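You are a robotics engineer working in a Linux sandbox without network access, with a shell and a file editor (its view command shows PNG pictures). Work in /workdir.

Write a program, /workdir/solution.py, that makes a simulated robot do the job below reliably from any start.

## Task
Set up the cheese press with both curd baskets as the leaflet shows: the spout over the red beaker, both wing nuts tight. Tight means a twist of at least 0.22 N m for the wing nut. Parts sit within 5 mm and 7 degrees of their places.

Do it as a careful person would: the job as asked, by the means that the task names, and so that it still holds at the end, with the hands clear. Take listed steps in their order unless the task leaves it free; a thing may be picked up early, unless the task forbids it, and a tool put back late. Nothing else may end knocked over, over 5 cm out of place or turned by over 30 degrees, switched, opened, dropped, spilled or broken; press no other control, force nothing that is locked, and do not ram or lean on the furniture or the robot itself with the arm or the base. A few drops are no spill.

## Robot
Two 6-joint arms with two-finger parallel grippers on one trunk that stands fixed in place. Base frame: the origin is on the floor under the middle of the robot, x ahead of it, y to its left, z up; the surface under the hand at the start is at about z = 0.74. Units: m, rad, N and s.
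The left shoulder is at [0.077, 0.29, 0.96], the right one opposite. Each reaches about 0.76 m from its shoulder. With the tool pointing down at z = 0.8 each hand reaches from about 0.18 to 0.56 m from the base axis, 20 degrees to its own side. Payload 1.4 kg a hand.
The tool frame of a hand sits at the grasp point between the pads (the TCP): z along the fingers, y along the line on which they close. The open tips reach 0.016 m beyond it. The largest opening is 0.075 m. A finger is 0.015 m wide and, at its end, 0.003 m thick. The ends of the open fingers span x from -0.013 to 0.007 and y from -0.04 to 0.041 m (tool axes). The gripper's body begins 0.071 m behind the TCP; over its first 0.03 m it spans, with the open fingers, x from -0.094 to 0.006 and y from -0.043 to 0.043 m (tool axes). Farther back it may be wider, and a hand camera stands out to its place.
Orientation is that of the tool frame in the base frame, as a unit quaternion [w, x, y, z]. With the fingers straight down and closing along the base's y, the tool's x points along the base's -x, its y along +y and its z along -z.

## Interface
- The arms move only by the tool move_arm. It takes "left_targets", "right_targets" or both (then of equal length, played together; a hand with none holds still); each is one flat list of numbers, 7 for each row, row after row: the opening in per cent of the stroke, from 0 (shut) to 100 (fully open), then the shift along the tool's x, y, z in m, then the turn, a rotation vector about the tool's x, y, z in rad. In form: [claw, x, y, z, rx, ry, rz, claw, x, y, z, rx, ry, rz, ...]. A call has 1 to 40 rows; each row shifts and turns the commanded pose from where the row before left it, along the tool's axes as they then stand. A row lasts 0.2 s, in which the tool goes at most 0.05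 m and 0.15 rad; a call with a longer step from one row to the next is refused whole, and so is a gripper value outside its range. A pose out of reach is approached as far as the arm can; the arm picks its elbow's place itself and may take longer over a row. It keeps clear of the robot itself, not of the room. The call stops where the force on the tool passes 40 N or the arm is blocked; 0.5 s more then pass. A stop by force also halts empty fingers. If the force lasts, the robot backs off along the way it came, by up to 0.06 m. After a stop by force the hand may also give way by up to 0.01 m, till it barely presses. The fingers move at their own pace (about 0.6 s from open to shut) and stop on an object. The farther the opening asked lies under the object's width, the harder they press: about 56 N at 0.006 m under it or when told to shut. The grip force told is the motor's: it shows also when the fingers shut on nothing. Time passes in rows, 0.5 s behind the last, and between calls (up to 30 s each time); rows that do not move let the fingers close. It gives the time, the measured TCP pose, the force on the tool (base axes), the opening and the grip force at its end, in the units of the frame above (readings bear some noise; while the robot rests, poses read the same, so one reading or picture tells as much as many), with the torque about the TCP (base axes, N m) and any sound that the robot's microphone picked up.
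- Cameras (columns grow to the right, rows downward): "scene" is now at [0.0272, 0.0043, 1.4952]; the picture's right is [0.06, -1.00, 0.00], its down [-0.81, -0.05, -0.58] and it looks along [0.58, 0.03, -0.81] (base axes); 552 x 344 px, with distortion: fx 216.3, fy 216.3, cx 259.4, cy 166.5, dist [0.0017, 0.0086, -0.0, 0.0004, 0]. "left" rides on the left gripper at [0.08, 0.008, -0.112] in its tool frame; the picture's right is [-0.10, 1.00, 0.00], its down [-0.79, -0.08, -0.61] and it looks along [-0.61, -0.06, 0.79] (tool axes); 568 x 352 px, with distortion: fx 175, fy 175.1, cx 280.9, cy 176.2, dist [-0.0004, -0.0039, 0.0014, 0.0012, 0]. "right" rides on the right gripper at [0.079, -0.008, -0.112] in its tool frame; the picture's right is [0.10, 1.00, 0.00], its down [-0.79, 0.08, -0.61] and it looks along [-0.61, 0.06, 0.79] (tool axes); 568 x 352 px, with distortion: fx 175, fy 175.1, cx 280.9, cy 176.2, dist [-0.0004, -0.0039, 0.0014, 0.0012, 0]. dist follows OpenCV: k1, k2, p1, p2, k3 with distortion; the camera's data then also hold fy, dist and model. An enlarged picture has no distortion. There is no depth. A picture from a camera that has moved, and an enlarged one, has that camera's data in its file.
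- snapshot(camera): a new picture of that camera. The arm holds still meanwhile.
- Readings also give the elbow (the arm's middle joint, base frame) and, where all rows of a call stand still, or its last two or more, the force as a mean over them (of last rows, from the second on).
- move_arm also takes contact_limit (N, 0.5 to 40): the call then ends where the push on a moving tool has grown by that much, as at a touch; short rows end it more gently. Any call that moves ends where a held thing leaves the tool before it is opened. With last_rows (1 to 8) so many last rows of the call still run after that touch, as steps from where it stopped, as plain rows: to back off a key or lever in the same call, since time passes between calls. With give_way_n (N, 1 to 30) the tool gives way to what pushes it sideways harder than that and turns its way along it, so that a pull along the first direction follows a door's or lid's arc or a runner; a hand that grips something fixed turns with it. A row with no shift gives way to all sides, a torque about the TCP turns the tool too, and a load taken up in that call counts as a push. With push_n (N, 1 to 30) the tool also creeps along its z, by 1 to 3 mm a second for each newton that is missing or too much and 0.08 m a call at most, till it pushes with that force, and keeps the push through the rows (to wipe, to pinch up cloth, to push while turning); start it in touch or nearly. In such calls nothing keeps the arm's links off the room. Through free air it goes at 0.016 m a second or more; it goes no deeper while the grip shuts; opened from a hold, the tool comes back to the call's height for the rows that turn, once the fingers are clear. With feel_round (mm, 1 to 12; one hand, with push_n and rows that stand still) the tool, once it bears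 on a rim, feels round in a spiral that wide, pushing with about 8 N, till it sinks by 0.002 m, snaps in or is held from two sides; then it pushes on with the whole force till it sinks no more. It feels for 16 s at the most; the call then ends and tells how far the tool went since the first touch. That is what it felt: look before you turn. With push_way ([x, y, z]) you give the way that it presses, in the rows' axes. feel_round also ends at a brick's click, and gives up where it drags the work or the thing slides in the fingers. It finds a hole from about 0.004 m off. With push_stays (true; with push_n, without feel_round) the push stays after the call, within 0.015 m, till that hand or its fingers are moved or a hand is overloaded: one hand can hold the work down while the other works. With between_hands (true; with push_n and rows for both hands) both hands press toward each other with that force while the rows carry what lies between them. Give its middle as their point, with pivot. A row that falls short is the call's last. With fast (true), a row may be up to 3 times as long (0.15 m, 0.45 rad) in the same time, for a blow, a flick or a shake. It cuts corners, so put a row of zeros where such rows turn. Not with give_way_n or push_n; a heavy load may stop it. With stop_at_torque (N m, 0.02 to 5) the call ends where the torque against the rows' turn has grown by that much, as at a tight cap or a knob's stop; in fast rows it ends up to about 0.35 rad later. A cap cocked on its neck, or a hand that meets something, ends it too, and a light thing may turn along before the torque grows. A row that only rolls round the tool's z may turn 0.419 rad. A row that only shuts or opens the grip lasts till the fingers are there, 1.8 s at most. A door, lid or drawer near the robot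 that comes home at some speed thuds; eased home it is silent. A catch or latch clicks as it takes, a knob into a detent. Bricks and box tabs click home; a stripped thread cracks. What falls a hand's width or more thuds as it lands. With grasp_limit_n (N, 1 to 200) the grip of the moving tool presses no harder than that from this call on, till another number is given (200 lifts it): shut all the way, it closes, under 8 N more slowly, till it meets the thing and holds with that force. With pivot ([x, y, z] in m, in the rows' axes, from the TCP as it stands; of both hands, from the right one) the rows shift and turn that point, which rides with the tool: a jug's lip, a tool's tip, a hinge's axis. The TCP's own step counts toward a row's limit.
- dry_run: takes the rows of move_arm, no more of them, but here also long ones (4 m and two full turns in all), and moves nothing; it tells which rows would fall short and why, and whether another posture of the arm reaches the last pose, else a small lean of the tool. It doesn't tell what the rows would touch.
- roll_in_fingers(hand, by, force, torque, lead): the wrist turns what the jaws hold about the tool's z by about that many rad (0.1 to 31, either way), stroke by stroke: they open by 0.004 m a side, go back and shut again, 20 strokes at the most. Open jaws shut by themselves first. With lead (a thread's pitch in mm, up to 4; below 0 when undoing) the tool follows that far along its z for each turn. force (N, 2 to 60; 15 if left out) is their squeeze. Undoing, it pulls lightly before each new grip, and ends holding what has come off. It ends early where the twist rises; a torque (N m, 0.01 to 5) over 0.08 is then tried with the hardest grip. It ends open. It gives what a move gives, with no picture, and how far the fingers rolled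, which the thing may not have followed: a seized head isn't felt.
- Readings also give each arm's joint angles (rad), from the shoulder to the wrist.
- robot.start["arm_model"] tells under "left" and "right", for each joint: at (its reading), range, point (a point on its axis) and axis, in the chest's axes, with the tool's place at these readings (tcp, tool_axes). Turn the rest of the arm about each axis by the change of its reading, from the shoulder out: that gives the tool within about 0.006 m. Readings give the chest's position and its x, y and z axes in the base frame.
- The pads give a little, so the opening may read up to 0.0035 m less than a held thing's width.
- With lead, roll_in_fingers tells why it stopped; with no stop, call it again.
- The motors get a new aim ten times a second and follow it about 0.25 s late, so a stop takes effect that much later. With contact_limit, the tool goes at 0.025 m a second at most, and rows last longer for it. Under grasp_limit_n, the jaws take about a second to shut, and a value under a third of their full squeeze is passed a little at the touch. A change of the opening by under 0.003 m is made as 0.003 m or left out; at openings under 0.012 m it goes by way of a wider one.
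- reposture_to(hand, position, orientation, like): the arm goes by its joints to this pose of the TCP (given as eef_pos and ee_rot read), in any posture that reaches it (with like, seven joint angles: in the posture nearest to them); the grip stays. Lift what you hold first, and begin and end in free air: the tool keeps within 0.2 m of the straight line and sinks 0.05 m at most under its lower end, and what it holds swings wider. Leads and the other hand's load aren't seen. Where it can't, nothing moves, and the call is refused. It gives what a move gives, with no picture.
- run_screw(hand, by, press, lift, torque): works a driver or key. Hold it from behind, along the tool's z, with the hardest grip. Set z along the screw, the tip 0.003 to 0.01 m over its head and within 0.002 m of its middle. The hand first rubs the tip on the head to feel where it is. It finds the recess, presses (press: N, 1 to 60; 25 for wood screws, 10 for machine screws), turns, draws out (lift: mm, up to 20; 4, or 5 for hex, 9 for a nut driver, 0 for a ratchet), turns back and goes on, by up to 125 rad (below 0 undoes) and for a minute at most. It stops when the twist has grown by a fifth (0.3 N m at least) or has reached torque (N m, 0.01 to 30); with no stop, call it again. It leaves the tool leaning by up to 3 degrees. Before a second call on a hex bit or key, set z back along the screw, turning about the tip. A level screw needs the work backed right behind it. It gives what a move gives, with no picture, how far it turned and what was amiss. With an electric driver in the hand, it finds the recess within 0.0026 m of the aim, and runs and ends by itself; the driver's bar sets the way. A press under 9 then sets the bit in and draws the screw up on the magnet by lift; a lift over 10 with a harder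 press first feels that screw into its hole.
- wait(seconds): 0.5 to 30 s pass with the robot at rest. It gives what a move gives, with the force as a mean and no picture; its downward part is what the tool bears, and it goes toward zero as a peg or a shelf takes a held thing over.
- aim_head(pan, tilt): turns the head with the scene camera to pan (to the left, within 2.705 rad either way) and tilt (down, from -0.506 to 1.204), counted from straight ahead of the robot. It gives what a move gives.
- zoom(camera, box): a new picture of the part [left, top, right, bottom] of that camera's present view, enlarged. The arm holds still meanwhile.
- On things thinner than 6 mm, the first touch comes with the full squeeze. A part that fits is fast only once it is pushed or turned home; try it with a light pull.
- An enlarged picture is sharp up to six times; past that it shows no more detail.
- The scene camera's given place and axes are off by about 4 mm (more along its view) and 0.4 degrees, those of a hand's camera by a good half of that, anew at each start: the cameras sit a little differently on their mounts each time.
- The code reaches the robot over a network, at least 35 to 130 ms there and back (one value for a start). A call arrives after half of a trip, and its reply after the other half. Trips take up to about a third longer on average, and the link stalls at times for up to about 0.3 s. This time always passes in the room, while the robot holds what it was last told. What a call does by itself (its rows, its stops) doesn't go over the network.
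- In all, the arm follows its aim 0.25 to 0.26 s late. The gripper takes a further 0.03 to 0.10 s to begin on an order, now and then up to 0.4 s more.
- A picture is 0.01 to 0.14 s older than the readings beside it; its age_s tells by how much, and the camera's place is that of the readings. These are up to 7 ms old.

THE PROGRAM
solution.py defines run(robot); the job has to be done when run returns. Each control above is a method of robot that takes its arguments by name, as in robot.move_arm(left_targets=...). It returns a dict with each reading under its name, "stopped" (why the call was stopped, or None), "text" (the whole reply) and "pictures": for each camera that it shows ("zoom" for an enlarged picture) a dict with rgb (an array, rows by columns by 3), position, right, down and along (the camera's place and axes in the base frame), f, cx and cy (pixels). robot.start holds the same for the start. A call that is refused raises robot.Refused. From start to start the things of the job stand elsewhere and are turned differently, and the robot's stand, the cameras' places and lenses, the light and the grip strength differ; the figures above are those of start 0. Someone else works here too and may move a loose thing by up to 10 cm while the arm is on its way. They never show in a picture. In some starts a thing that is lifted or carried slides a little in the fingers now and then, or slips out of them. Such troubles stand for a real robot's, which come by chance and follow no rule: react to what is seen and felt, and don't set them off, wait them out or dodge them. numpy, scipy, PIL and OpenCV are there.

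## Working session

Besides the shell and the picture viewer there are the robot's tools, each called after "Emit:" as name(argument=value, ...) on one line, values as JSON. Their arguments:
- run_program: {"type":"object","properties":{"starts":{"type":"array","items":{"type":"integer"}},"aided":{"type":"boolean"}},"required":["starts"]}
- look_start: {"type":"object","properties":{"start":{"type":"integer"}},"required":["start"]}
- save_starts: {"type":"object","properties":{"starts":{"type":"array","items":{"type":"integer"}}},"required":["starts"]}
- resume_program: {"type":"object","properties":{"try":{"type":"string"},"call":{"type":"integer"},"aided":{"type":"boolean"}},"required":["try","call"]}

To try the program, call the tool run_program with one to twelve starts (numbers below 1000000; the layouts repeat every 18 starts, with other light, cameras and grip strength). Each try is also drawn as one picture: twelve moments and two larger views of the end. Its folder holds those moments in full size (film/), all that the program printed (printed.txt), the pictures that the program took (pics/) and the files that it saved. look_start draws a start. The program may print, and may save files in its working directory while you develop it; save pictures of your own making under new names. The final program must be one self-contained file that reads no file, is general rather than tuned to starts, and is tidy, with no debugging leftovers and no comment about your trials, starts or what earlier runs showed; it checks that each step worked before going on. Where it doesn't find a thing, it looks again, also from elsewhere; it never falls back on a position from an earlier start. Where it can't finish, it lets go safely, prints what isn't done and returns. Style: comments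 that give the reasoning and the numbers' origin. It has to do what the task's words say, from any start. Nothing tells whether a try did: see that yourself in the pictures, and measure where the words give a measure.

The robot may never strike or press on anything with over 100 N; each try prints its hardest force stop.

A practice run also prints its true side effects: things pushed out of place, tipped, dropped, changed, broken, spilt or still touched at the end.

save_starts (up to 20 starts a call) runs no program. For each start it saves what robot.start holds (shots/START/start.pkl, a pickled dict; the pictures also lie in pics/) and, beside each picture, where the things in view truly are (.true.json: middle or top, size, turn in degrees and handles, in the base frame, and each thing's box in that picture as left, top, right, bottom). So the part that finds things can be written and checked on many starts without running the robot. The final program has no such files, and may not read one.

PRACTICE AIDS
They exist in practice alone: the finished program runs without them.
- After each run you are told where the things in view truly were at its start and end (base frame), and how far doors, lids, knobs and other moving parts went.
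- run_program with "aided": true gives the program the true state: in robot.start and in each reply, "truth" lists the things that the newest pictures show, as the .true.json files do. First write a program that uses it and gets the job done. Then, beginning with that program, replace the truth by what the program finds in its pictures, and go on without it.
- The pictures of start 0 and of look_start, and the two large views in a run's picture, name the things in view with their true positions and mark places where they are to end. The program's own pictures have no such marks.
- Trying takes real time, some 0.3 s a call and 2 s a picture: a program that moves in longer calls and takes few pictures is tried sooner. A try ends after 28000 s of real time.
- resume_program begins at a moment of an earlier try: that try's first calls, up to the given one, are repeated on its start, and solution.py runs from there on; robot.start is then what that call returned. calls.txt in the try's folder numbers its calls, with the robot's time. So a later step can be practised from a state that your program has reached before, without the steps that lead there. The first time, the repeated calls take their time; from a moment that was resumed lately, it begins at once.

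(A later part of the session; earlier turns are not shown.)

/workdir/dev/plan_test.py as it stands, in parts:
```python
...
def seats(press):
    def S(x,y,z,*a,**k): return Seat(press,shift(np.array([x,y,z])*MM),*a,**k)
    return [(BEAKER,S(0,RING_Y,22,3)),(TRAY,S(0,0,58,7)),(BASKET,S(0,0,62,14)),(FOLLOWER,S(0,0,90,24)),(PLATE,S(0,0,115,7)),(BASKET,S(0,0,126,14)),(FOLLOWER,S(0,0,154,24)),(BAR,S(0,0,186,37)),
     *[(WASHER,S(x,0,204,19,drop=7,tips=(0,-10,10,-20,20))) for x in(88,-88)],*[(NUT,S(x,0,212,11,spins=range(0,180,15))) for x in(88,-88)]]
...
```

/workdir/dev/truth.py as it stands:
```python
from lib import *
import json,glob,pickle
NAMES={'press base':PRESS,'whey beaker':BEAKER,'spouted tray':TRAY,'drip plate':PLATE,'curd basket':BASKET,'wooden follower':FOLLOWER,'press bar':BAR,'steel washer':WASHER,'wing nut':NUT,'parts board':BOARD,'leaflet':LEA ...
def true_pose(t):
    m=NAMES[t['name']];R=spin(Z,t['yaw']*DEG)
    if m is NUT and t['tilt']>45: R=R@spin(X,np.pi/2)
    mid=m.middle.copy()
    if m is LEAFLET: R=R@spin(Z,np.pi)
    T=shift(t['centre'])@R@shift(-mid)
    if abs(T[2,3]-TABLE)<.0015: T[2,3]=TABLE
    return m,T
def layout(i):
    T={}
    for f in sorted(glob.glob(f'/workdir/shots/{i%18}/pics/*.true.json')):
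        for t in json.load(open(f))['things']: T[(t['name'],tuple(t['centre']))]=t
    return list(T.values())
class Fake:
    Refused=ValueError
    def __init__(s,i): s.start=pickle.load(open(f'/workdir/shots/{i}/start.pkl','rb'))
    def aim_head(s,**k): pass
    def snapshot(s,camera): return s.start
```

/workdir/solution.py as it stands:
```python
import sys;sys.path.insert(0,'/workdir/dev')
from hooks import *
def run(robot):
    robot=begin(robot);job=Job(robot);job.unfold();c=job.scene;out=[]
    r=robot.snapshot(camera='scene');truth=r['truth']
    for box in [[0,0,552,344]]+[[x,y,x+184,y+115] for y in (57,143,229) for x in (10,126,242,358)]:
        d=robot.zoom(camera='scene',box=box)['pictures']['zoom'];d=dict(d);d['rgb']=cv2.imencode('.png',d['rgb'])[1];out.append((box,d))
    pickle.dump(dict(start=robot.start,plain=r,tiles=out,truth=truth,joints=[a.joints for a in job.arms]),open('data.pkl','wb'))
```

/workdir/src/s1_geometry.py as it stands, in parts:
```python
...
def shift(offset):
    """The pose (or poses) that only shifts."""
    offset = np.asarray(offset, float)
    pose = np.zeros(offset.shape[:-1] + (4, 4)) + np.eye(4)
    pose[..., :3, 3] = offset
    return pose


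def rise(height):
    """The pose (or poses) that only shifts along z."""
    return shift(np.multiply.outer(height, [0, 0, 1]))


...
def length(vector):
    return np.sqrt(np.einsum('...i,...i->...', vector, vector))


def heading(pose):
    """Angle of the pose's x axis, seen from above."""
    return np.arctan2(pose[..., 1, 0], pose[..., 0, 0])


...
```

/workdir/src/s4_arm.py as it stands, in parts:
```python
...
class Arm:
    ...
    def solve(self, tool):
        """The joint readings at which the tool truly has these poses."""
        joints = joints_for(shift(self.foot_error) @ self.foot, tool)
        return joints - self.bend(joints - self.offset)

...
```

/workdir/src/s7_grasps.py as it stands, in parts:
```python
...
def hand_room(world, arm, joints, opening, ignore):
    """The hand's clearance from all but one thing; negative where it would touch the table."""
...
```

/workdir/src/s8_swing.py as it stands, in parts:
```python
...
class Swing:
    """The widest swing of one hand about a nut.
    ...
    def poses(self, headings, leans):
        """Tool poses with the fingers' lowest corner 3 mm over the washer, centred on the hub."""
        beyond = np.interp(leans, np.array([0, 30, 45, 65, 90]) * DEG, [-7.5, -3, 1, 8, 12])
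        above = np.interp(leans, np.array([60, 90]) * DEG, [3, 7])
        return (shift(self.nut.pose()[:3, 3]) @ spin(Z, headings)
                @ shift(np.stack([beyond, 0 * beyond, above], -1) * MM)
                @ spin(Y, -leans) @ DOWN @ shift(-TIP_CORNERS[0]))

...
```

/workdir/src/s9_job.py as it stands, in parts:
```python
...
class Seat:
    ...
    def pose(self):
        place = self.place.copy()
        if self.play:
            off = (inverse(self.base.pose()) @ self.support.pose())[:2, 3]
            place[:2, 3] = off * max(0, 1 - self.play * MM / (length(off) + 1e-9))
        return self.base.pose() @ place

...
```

```bash
cd /workdir; cat runs/026_start1/solution.py; echo -----; cat runs/027_start1/solution.py; echo ----; tail -60 runs/027_start1/log.txt | cut -c1-200; cat > dev/t15.py <<'E'
from plan_test import *
for i in map(int,sys.argv[1:]) if sys.argv[1:] else range(18):
    w=Job(Fake(i));w.missing=[];press=[w.add(*true_pose(t)) for t in layout(i) if t['name']=='press base'][0];nuts=[]
    for m,s in seats(press): th=w.add(m,s.pose()@rise(-.006*(m is NUT)));nuts=nuts[-1:]+[th]
    out=f'{i:2d} press {press.pose()[:2,3].round(2)} {heading(press.pose())/DEG:4.0f} '
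    for th in nuts:
        out+=' || '+' | '.join('%s %.2f sp%3.0f c%.1f h%4.0f'%(s.arm.side[0],length((th.pose()-s.arm.foot)[:2,3]),s.span/DEG,s.cost,s.start/DEG) for s in [Swing(w,arm,th) for arm in w.arms])
    print(out)
E
python dev/t15.py
```

```text
import sys;sys.path.insert(0,'/workdir/dev')
from hooks import *
def run(robot):
    job=resume(robot,'/workdir/runs/025_start1/s1.pkl');P=job.press
    arm,R=job.arms
    for a in job.arms: a.read(robot.start);a.lead[:]=0
    th=min(job.all(NUT),key=lambda t:-t.pose()[0,3])
    s=Swing(job,arm,th);say('span',s.span/DEG)
    def true(th):
        t=job.robot.snapshot(camera='left')['truth']+job.robot.snapshot(camera='scene')['truth'];p=[x for x in t if x['name']=='press base'][0]
        t=min([x for x in t if x['name']=='wing nut'],key=lambda x:length(x['centre']-th.pose()[:3,3]));return t['yaw'],t['centre'],p['yaw'],p['centre'][:2]
    at=s.span
    arm.glide(s.tool(at))
    hard=0
    for k in range(2,24):
        s.move(at,s.span/2);at=s.span/2
        th.loosen(np.diag(sigmas(.1,.3,.1,10)**2));P.loosen(P.rests(.5,.3));job.look(arm.camera,[th])
        b=s.bite()
        s.move(at,b);at=b
        arm.settle(s.tool(at),within=1*MM)
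        y=true(th);phi=lambda y,at:round(np.degrees(wrapped(s.start-at+np.pi/2-y[0]*DEG-78*DEG,np.pi))+78)
        say('STROKE',k,'bite %.0f'%(b/DEG),'est ahead %.0f'%(s.ahead(at)/DEG),'true',phi(y,at),y,'foot',mm((inverse(P.pose())@th.pose())[2,3]))
        try: arm.grip(0,grasp_limit_n=40)
        except Slip: say('slip')
        say('   pinched: ahead',phi(true(th),at),'w',mm(arm.width),'twist %.2f'%s.twist())
        out=[];tw=[]
        while at<s.span-.01:
            nxt=min(s.span,at+(20 if k<12 else 10)*DEG)
            try: s.move(at,nxt)
            except Slip: out.append('S')
            at=nxt;tw.append(s.twist())
            out.append(f"{s.twist():.2f}/{arm.wrench[5]:.2f}/{np.degrees(wrapped(heading(arm.pose()@spin(Z,np.pi/2))-heading(s.tool(at)@spin(Z,np.pi/2)))):.1f}/{mm(arm.width)}")
            if tw[-1]>1.5: break
        y2=true(th);say('   ',' '.join(out),'end ahead',phi(y2,at),y2)
        turned=wrapped(y2[0]*DEG-heading(th.pose())+150*DEG,np.pi)-150*DEG
        th.local=th.local@spin(Z,turned)@rise(turned/2/np.pi*PITCH)
        try: arm.grip(STRADDLE)
        except Slip: pass
        if k%4==0: checkpoint(job,f's{k}')
        hard+=max(tw)>.7
        if hard>1: break
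-----
import sys;sys.path.insert(0,'/workdir/dev')
from hooks import *
def run(robot):
    job=resume(robot,'/workdir/runs/026_start1/s20.pkl');P=job.press
    arm,R=job.arms
    for a in job.arms: a.read(robot.start);a.lead[:]=0
    th=min(job.all(NUT),key=lambda t:t.pose()[0,3])
    s=Swing(job,arm,th);say('span',s.span/DEG)
    def true(th):
        t=job.robot.snapshot(camera='left')['truth']
        t=min([x for x in t if x['name']=='wing nut'],key=lambda x:length(x['centre']-th.pose()[:3,3]));return t['yaw'],t['centre'][2]
    at=s.span/2
    job.travel(arm,s.tool(at)@rise(-.03));th.loosen(np.diag(sigmas(.3,.5,.1,30)**2));job.look(arm.camera,[th]);arm.glide(s.tool(at))
    def look():
        th.loosen(np.diag(sigmas(.1,.3,.1,10)**2));P.loosen(P.rests(.5,.3));job.look(arm.camera,[th]);return round(heading(th.pose())/DEG,1)
    phi=lambda y,at:round(np.degrees(wrapped(s.start-at+np.pi/2-y[0]*DEG-78*DEG,np.pi))+78)
    def move(a,b):
        try: s.move(a,b)
        except Slip: say('slip')
    for k in range(4):
        look();b=max(0,s.ahead(0)-71*DEG)
        if s.ahead(0)<30*DEG: b=s.ahead(0)+109*DEG
        s.move(at,b);at=b;arm.settle(s.tool(at),within=1*MM)
        y=true(th);say('STROKE',k,'bite %.0f'%(b/DEG),'est ahead %.0f'%(s.ahead(at)/DEG),'true',phi(y,at),y)
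        try: arm.grip(0,grasp_limit_n=200)
        except Slip: say('slip')
        hard=0
        while at<s.span-.01:
            nxt=min(s.span,at+(3 if hard else 6)*DEG);move(at,nxt);at=nxt;y=true(th)
            say(f"   at {at/DEG:.0f} tw {s.twist():.2f} Mz {arm.wrench[5]:.2f} lag {np.degrees(wrapped(heading(arm.pose()@spin(Z,np.pi/2))-heading(s.tool(at)@spin(Z,np.pi/2)))):.1f} w {mm(arm.width)}",y,phi(y,at))
            hard+=arm.wrench[5]>.3
            if hard>7 or arm.wrench[5]>1.2: break
        th.local=th.local@spin(Z,wrapped(y[0]*DEG-heading(th.pose()),np.pi))
        try: arm.grip(STRADDLE)
        except Slip: pass
        say('open',true(th),look());truths(job,('press base','wing nut'))
        if hard: break
    # undo
    b=at-wrapped(109*DEG-s.ahead(at),np.pi);s.move(at,b);at=b;arm.grip(0)
    for i in range(12):
        move(at,at-3*DEG);at-=3*DEG;y=true(th);say(f"   undo {at/DEG:.0f} tw {s.twist():.2f} Mz {arm.wrench[5]:.2f} w {mm(arm.width)}",y,phi(y,at))
----
[1511  1621s  901] span 169.99999999999997
[1512  1625s  903] travel left to [0.363 0.033 0.994] q [-0.76  0.47 -0.43 -0.31 -0.    0.03]
[1513  1625s  904]   fit 1 left wing nut n=279 sc=0.76 d=[-1.1 -1.4  0.3] [-0.1 -0.2  2.4] chi=1.5 sig=[2.5 2.3 1.4]
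[1515  1627s  905]   fit 2 left wing nut n=333 sc=0.76 d=[0.3 0.  0. ] [ 0.1 -0.2  0.2] chi=0.9 sig=[0.9 0.9 0.8]
[1517  1631s  907] settle left miss [0.3 0.7 1.1] 0.31
[1518  1631s  908] STROKE 0 bite 1 est ahead 71 true 71 (57.0, 0.957)
[1519  1633s  911] grip left 0.0 -> 14.7 58.1N
[1521  1633s  915]    at 7 tw 0.14 Mz 0.13 lag 0.8 w 14.7 (54.0, 0.957) 68
[1523  1634s  919]    at 13 tw 0.11 Mz 0.11 lag 0.7 w 14.7 (48.0, 0.957) 68
[1525  1635s  923]    at 19 tw 0.17 Mz 0.17 lag 0.8 w 14.7 (43.0, 0.957) 67
[1527  1636s  927]    at 25 tw 0.15 Mz 0.15 lag 0.9 w 14.7 (37.0, 0.957) 67
[1529  1637s  931]    at 31 tw 0.19 Mz 0.18 lag 1.3 w 14.7 (31.0, 0.957) 67
[1531  1638s  935]    at 37 tw 0.20 Mz 0.21 lag 1.1 w 14.7 (25.0, 0.957) 67
[1533  1639s  939]    at 43 tw 0.13 Mz 0.11 lag 1.0 w 14.7 (19.0, 0.957) 67
[1535  1640s  943]    at 49 tw 0.07 Mz 0.08 lag 0.8 w 14.7 (13.0, 0.957) 67
[1537  1641s  947]    at 55 tw 0.13 Mz 0.14 lag 1.2 w 14.7 (7.0, 0.957) 67
[1539  1642s  951]    at 61 tw 0.16 Mz 0.16 lag 1.3 w 14.7 (1.0, 0.957) 67
[1541  1643s  955]    at 67 tw 0.15 Mz 0.15 lag 0.8 w 14.7 (-5.0, 0.957) 67
[1543  1644s  960]    at 73 tw 0.13 Mz 0.13 lag 1.3 w 14.7 (-11.0, 0.956) 67
[1545  1644s  964]    at 79 tw 0.17 Mz 0.17 lag 1.4 w 14.7 (-17.0, 0.956) 67
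[1547  1646s  968]    at 85 tw 0.16 Mz 0.16 lag 1.3 w 14.7 (-23.0, 0.956) 67
[1549  1646s  972]    at 91 tw 0.18 Mz 0.18 lag 1.3 w 14.7 (-29.0, 0.956) 67
[1551  1647s  976]    at 97 tw 0.16 Mz 0.16 lag 1.1 w 14.7 (-35.0, 0.956) 67
[1553  1648s  981]    at 103 tw 0.16 Mz 0.16 lag 1.2 w 14.7 (-41.0, 0.956) 67
[1555  1649s  985]    at 109 tw 0.17 Mz 0.17 lag 1.0 w 14.7 (-47.0, 0.956) 67
[1557  1650s  989]    at 115 tw 0.16 Mz 0.15 lag 1.2 w 14.7 (-53.0, 0.956) 67
[1559  1651s  993]    at 121 tw 0.09 Mz 0.09 lag 1.3 w 14.7 (-58.0, 0.956) 66
[1561  1652s  997]    at 127 tw 0.16 Mz 0.17 lag 1.4 w 14.7 (-64.0, 0.956) 66
[1563  1653s 1001]    at 133 tw 0.20 Mz 0.22 lag 1.4 w 14.7 (-70.0, 0.956) 66
[1565  1654s 1006]    at 139 tw 0.20 Mz 0.21 lag 1.4 w 14.7 (-76.0, 0.956) 66
[1567  1655s 1009]    at 145 tw 0.14 Mz 0.16 lag 1.3 w 14.7 (-82.0, 0.956) 66
[1569  1656s 1014]    at 151 tw 0.17 Mz 0.19 lag 1.2 w 14.7 (-88.0, 0.956) 66
[1571  1657s 1018]    at 157 tw 0.20 Mz 0.18 lag 1.5 w 14.7 (-94.0, 0.956) 66
[1573  1658s 1022]    at 163 tw 0.08 Mz 0.08 lag 2.2 w 14.7 (-100.0, 0.956) 66
[1575  1659s 1027]    at 169 tw 0.14 Mz 0.15 lag 2.1 w 14.7 (-106.0, 0.956) 66
[1577  1660s 1031]    at 170 tw 0.12 Mz 0.11 lag 1.8 w 14.7 (-108.0, 0.956) 66
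[1578  1661s 1033] grip left 58.0 -> 58.1 0.0N
[1580  1661s 1034]   fit 3 left wing nut n=248 sc=0.80 d=[-0.3 -0.3  0.5] [ 0.4  0.4 -0. ] chi=1.4 sig=[1.3 1.3 1.1]
[1580  1661s 1034] open (-108.0, 0.956) 71.9
[1581  1661s 1035]   TRUTH {'centre': [0.451, 0.059, 0.851], 'yaw': -175.0, 'tilt': 0, 'foot_top_z': [0.74, 0.963]}
[1581  1661s 1035]   TRUTH {'centre': [0.365, 0.027, 0.956], 'yaw': -108.0, 'tilt': 0, 'foot_top_z': [0.945, 0.968]}
[1582  1661s 1035]   fit 4 left wing nut n=249 sc=0.80 d=[0.1 0.1 0.1] [0.1 0.1 0. ] chi=0.5 sig=[0.8 0.8 0.7]
[1585  1669s 1039] steer       miss [ 0.3 -0.   1.4] rot [ 0.14  0.01 -0.14] lead [-0.7 -0.1  0.1]
[1585  1669s 1039] settle left miss [ 0.3 -0.   1.4] 0.20
[1586  1669s 1039] STROKE 1 bite 0 est ahead 56 true 56 (-108.0, 0.956)
[1587  1670s 1042] grip left 0.0 -> 15.0 57.9N
[1589  1671s 1046]    at 6 tw 1.13 Mz 1.06 lag 5.9 w 15.0 (-118.0, 0.956) 60
[1591  1672s 1050]    at 9 tw 1.30 Mz 1.19 lag 7.3 w 15.2 (-119.0, 0.957) 58
[1593  1673s 1054]    at 12 tw 1.16 Mz 1.23 lag 7.9 w 15.4 (-121.0, 0.957) 57
[1594  1675s 1056] grip left 58.0 -> 57.9 0.0N
[1596  1675s 1058]   fit 5 left wing nut n=274 sc=0.32 d=[-3.1  2.  -1.1] [ 0.3 -0.3 10.2] chi=3.2 sig=[1.3 1.3 1.1]
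[1596  1675s 1058] open (-120.0, 0.956) 59.0
[1597  1675s 1058]   TRUTH {'centre': [0.459, 0.068, 0.851], 'yaw': 180.0, 'tilt': 0, 'foot_top_z': [0.74, 0.963]}
[1597  1675s 1058]   TRUTH {'centre': [0.547, 0.044, 0.956], 'yaw': 96.0, 'tilt': 0, 'foot_top_z': [0.945, 0.968]}
[1597  1675s 1058]   TRUTH {'centre': [0.371, 0.045, 0.956], 'yaw': -120.0, 'tilt': 0, 'foot_top_z': [0.945, 0.968]}
 0 press [0.39 0.15]   92  || l 0.33 sp170 c0.7 h  55 | r 0.63 sp 70 c1.8 h  74 || l 0.41 sp170 c0.8 h  50 | r 0.49 sp140 c1.0 h 118
 1 press [0.45 0.04] -175  || l 0.41 sp170 c0.8 h  43 | r 0.45 sp160 c0.9 h 127 || l 0.54 sp130 c1.3 h  37 | r 0.59 sp 80 c1.6 h 101
 2 press [0.37 0.11]  178  || l 0.29 sp170 c0.7 h  45 | r 0.47 sp150 c0.9 h 137 || l 0.44 sp170 c0.9 h  59 | r 0.57 sp100 c1.4 h 111
 3 press [0.48 0.18]   90  || l 0.42 sp170 c0.8 h  70 | r 0.70 sp 45 c2.4 h  68 || l 0.47 sp150 c1.0 h  48 | r 0.57 sp130 c1.5 h 108
 4 press [0.5  0.15]  -85  || l 0.51 sp125 c1.1 h  42 | r 0.58 sp130 c1.6 h 103 || l 0.44 sp160 c0.9 h  72 | r 0.69 sp 55 c2.2 h  71
 5 press [0.42 0.06]   89  || l 0.39 sp170 c0.8 h  52 | r 0.58 sp 90 c1.5 h  76 || l 0.49 sp150 c1.0 h  32 | r 0.45 sp160 c0.9 h 117
 6 press [0.53 0.06]  -96  || l 0.56 sp110 c1.4 h  29 | r 0.53 sp140 c1.4 h 101 || l 0.50 sp140 c1.0 h  52 | r 0.65 sp 70 c1.9 h  63
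 7 press [0.55 0.05]  -90  || l 0.60 sp 95 c1.6 h  25 | r 0.56 sp130 c1.4 h  93 || l 0.52 sp140 c1.2 h  52 | r 0.66 sp 80 c2.0 h  72
 8 press [0.47 0.21]  -79  || l 0.46 sp150 c0.9 h  52 | r 0.60 sp120 c1.6 h 105 || l 0.39 sp170 c0.8 h  64 | r 0.71 sp 45 c2.6 h  77
 9 press [0.38 0.09]  -10  || l 0.47 sp150 c0.9 h  46 | r 0.56 sp105 c1.3 h 107 || l 0.31 sp170 c0.7 h  46 | r 0.47 sp150 c0.9 h 135
10 press [0.35 0.07]  -88  || l 0.43 sp170 c0.9 h  38 | r 0.41 sp170 c0.8 h 129 || l 0.32 sp170 c0.7 h  55 | r 0.55 sp105 c1.3 h  98
11 press [0.45 0.15]  -90  || l 0.46 sp160 c0.9 h  49 | r 0.53 sp140 c1.4 h 113 || l 0.39 sp170 c0.8 h  56 | r 0.66 sp 60 c2.0 h  69
12 press [0.47 0.13]   -9  || l 0.53 sp140 c1.3 h  49 | r 0.65 sp 80 c1.9 h  90 || l 0.36 sp170 c0.7 h  59 | r 0.55 sp130 c1.3 h 119
13 press [0.54 0.1 ]    0  || l 0.60 sp 65 c1.6 h -15 | r 0.69 sp 45 c2.2 h  70 || l 0.44 sp170 c0.9 h  57 | r 0.56 sp130 c1.3 h 111
14 press [0.4 0.2]  -90  || l 0.39 sp170 c0.8 h  51 | r 0.53 sp140 c1.4 h 120 || l 0.34 sp170 c0.7 h  57 | r 0.68 sp 50 c2.1 h  70
15 press [0.49 0.16]  -88  || l 0.49 sp140 c1.0 h  47 | r 0.57 sp130 c1.5 h 106 || l 0.43 sp170 c0.9 h  78 | r 0.69 sp 50 c2.2 h  67
16 press [0.49 0.06]    4  || l 0.57 sp 90 c1.5 h   0 | r 0.63 sp 65 c1.8 h  90 || l 0.43 sp170 c0.8 h  49 | r 0.49 sp140 c0.9 h 115
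17 press [0.4  0.16]  -91  || l 0.40 sp170 c0.8 h  51 | r 0.50 sp140 c1.0 h 118 || l 0.34 sp170 c0.7 h  52 | r 0.65 sp 60 c1.9 h  69
```

```bash
cd /workdir; cat > dev/t19.py <<'E'
from plan_test import *
for i,pull in ((13,0),(13,.035),(16,0)):
    w=Job(Fake(i));w.missing=[];press=[w.add(*true_pose(t)) for t in layout(i) if t['name']=='press base'][0];nuts=[];arm=w.arms[0]
    d=(arm.foot-press.pose())[:3,3]*[1,1,0];press.local=shift(d/length(d)*pull)@press.local
    for m,s in seats(press): th=w.add(m,s.pose()@rise(-.006*(m is NUT)));nuts=nuts[-1:]+[th]
    nut=nuts[0];s=Swing(w,arm,nut);print(i,pull,s.span/DEG)
    bearing=np.arctan2(*(nut.pose()-arm.foot)[1::-1,3]);H=bearing-np.arange(-24,25)*NOTCH
    for lean in np.arange(30,91,5):
        T=s.poses(H,np.full(len(H),lean*DEG));q=arm.solve(T);room=hand_room(w,arm,q,STRADDLE,nut)
        lw=np.minimum(q-LOWEST,HIGHEST-q)
        print('%2d'%lean,''.join('R' if a[2]<-.9 else str(l.argmin()+1) if l.min()<.04 else 'c' if r<.001 else 'r' if a[2]<-.72 else '.' for a,l,r in zip(q,lw,room)))
E
python dev/t19.py
```

```text
13 0 65.0
30 RRRRRRRRRRRRRRRRRRRRRRRRRRRRRRRRRRRRRRRRRRRRRRRRR
35 RRRRRRRRRRRRRRRRRRRRRRRRRRRRRRRRRRRRRRRRRRRRRRRRR
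40 RRRRRRRRRRRRRRRRRRRRRR3rrr3RRRRRRRRRRRRRRRRRRRRRR
45 RRRRRRRRRRRRRRRRRRccccc......rrRRRRRRRRRRRRRRRRRR
50 RRRRRRRRRRRRRRRRr.ccccc.........rRRRRRRRRRRRRRRRR
55 RRRRRRRRRRRRRRRr.ccccccc.........rRRRRRRRRRRRRRRR
60 RRRRRRRRRRRRRR...ccccccc...........RRRRRRRRRRRRRR
65 RRRRRRRRRRRRRr...ccccccc...........rRRRRRRRRRRRRR
70 RRRRRRRRRRRRr...ccccccccc...........rRRRRRRRRRRRR
75 RRRRRRRRRRRR....ccccccccc............RRRRRRRRRRRR
80 RRRRRRRRRRRr..ccccccccccccc..........rRRRRRRRRRRR
85 RRRRRRRRRRR..ccccccccccccccc..........RRRRRRRRRRR
90 RRRRRRRRRR5.ccccccccccccccccc.........5RRRRRRRRRR
13 0.035 130.0
30 RRRRRRRRRRRRRRRRRRRRRRRRRRRRRRRRRRRRRRRRRRRRRRRRR
35 RRRRRRRRRRRRRRRRRRRrrrr...rrrrRRRRRRRRRRRRRRRRRRR
40 RRRRRRRRRRRRRRRRrr.............rrRRRRRRRRRRRRRRRR
45 RRRRRRRRRRRRRR3r..ccccc..........r3RRRRRRRRRRRRRR
50 RRRRRRRRRRRRR3....ccccc............3RRRRRRRRRRRRR
55 RRRRRRRRRRRRR....ccccccc............RRRRRRRRRRRRR
60 RRRRRRRRRRRRr....ccccccc............rRRRRRRRRRRRR
65 RRRRRRRRRRRR.....ccccccc.............RRRRRRRRRRRR
70 RRRRRRRRRRRr....ccccccccc............rRRRRRRRRRRR
75 RRRRRRRRRRR.....ccccccccc.............RRRRRRRRRRR
80 RRRRRRRRRRR...ccccccccccccc...........RRRRRRRRRRR
85 RRRRRRRRRR...ccccccccccccccc...........RRRRRRRRRR
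90 RRRRRRRRRR5.ccccccccccccccccc.........5RRRRRRRRRR
16 0 90.0
30 RRRRRRRRRRRRRRRRRRRRRRRRRRRRRRRRRRRRRRRRRRRRRRRRR
35 RRRRRRRRRRRRRRRRRRRRR3rrrrr3RRRRRRRRRRRRRRRRRRRRR
40 RRRRRRRRRRRRRRRRRrr...........rrRRRRRRRRRRRRRRRRR
45 RRRRRRRRRRRRRRRrccccc............rRRRRRRRRRRRRRRR
50 RRRRRRRRRRRRRRr.ccccc.............rRRRRRRRRRRRRRR
55 RRRRRRRRRRRRRr.ccccccc.............rRRRRRRRRRRRRR
60 RRRRRRRRRRRR3..ccccccc..............3RRRRRRRRRRRR
65 RRRRRRRRRRRR...ccccccc...............RRRRRRRRRRRR
70 RRRRRRRRRRR3...cccccccc..............3RRRRRRRRRRR
75 RRRRRRRRRRR...cccccccccc..............RRRRRRRRRRR
80 RRRRRRRRRRR..cccccccccccc.............RRRRRRRRRRR
85 RRRRRRRRRRrccccccccccccccc............rRRRRRRRRRR
90 RRRRRRRRRR5cccccccccccccccc...........5RRRRRRRRRR
```

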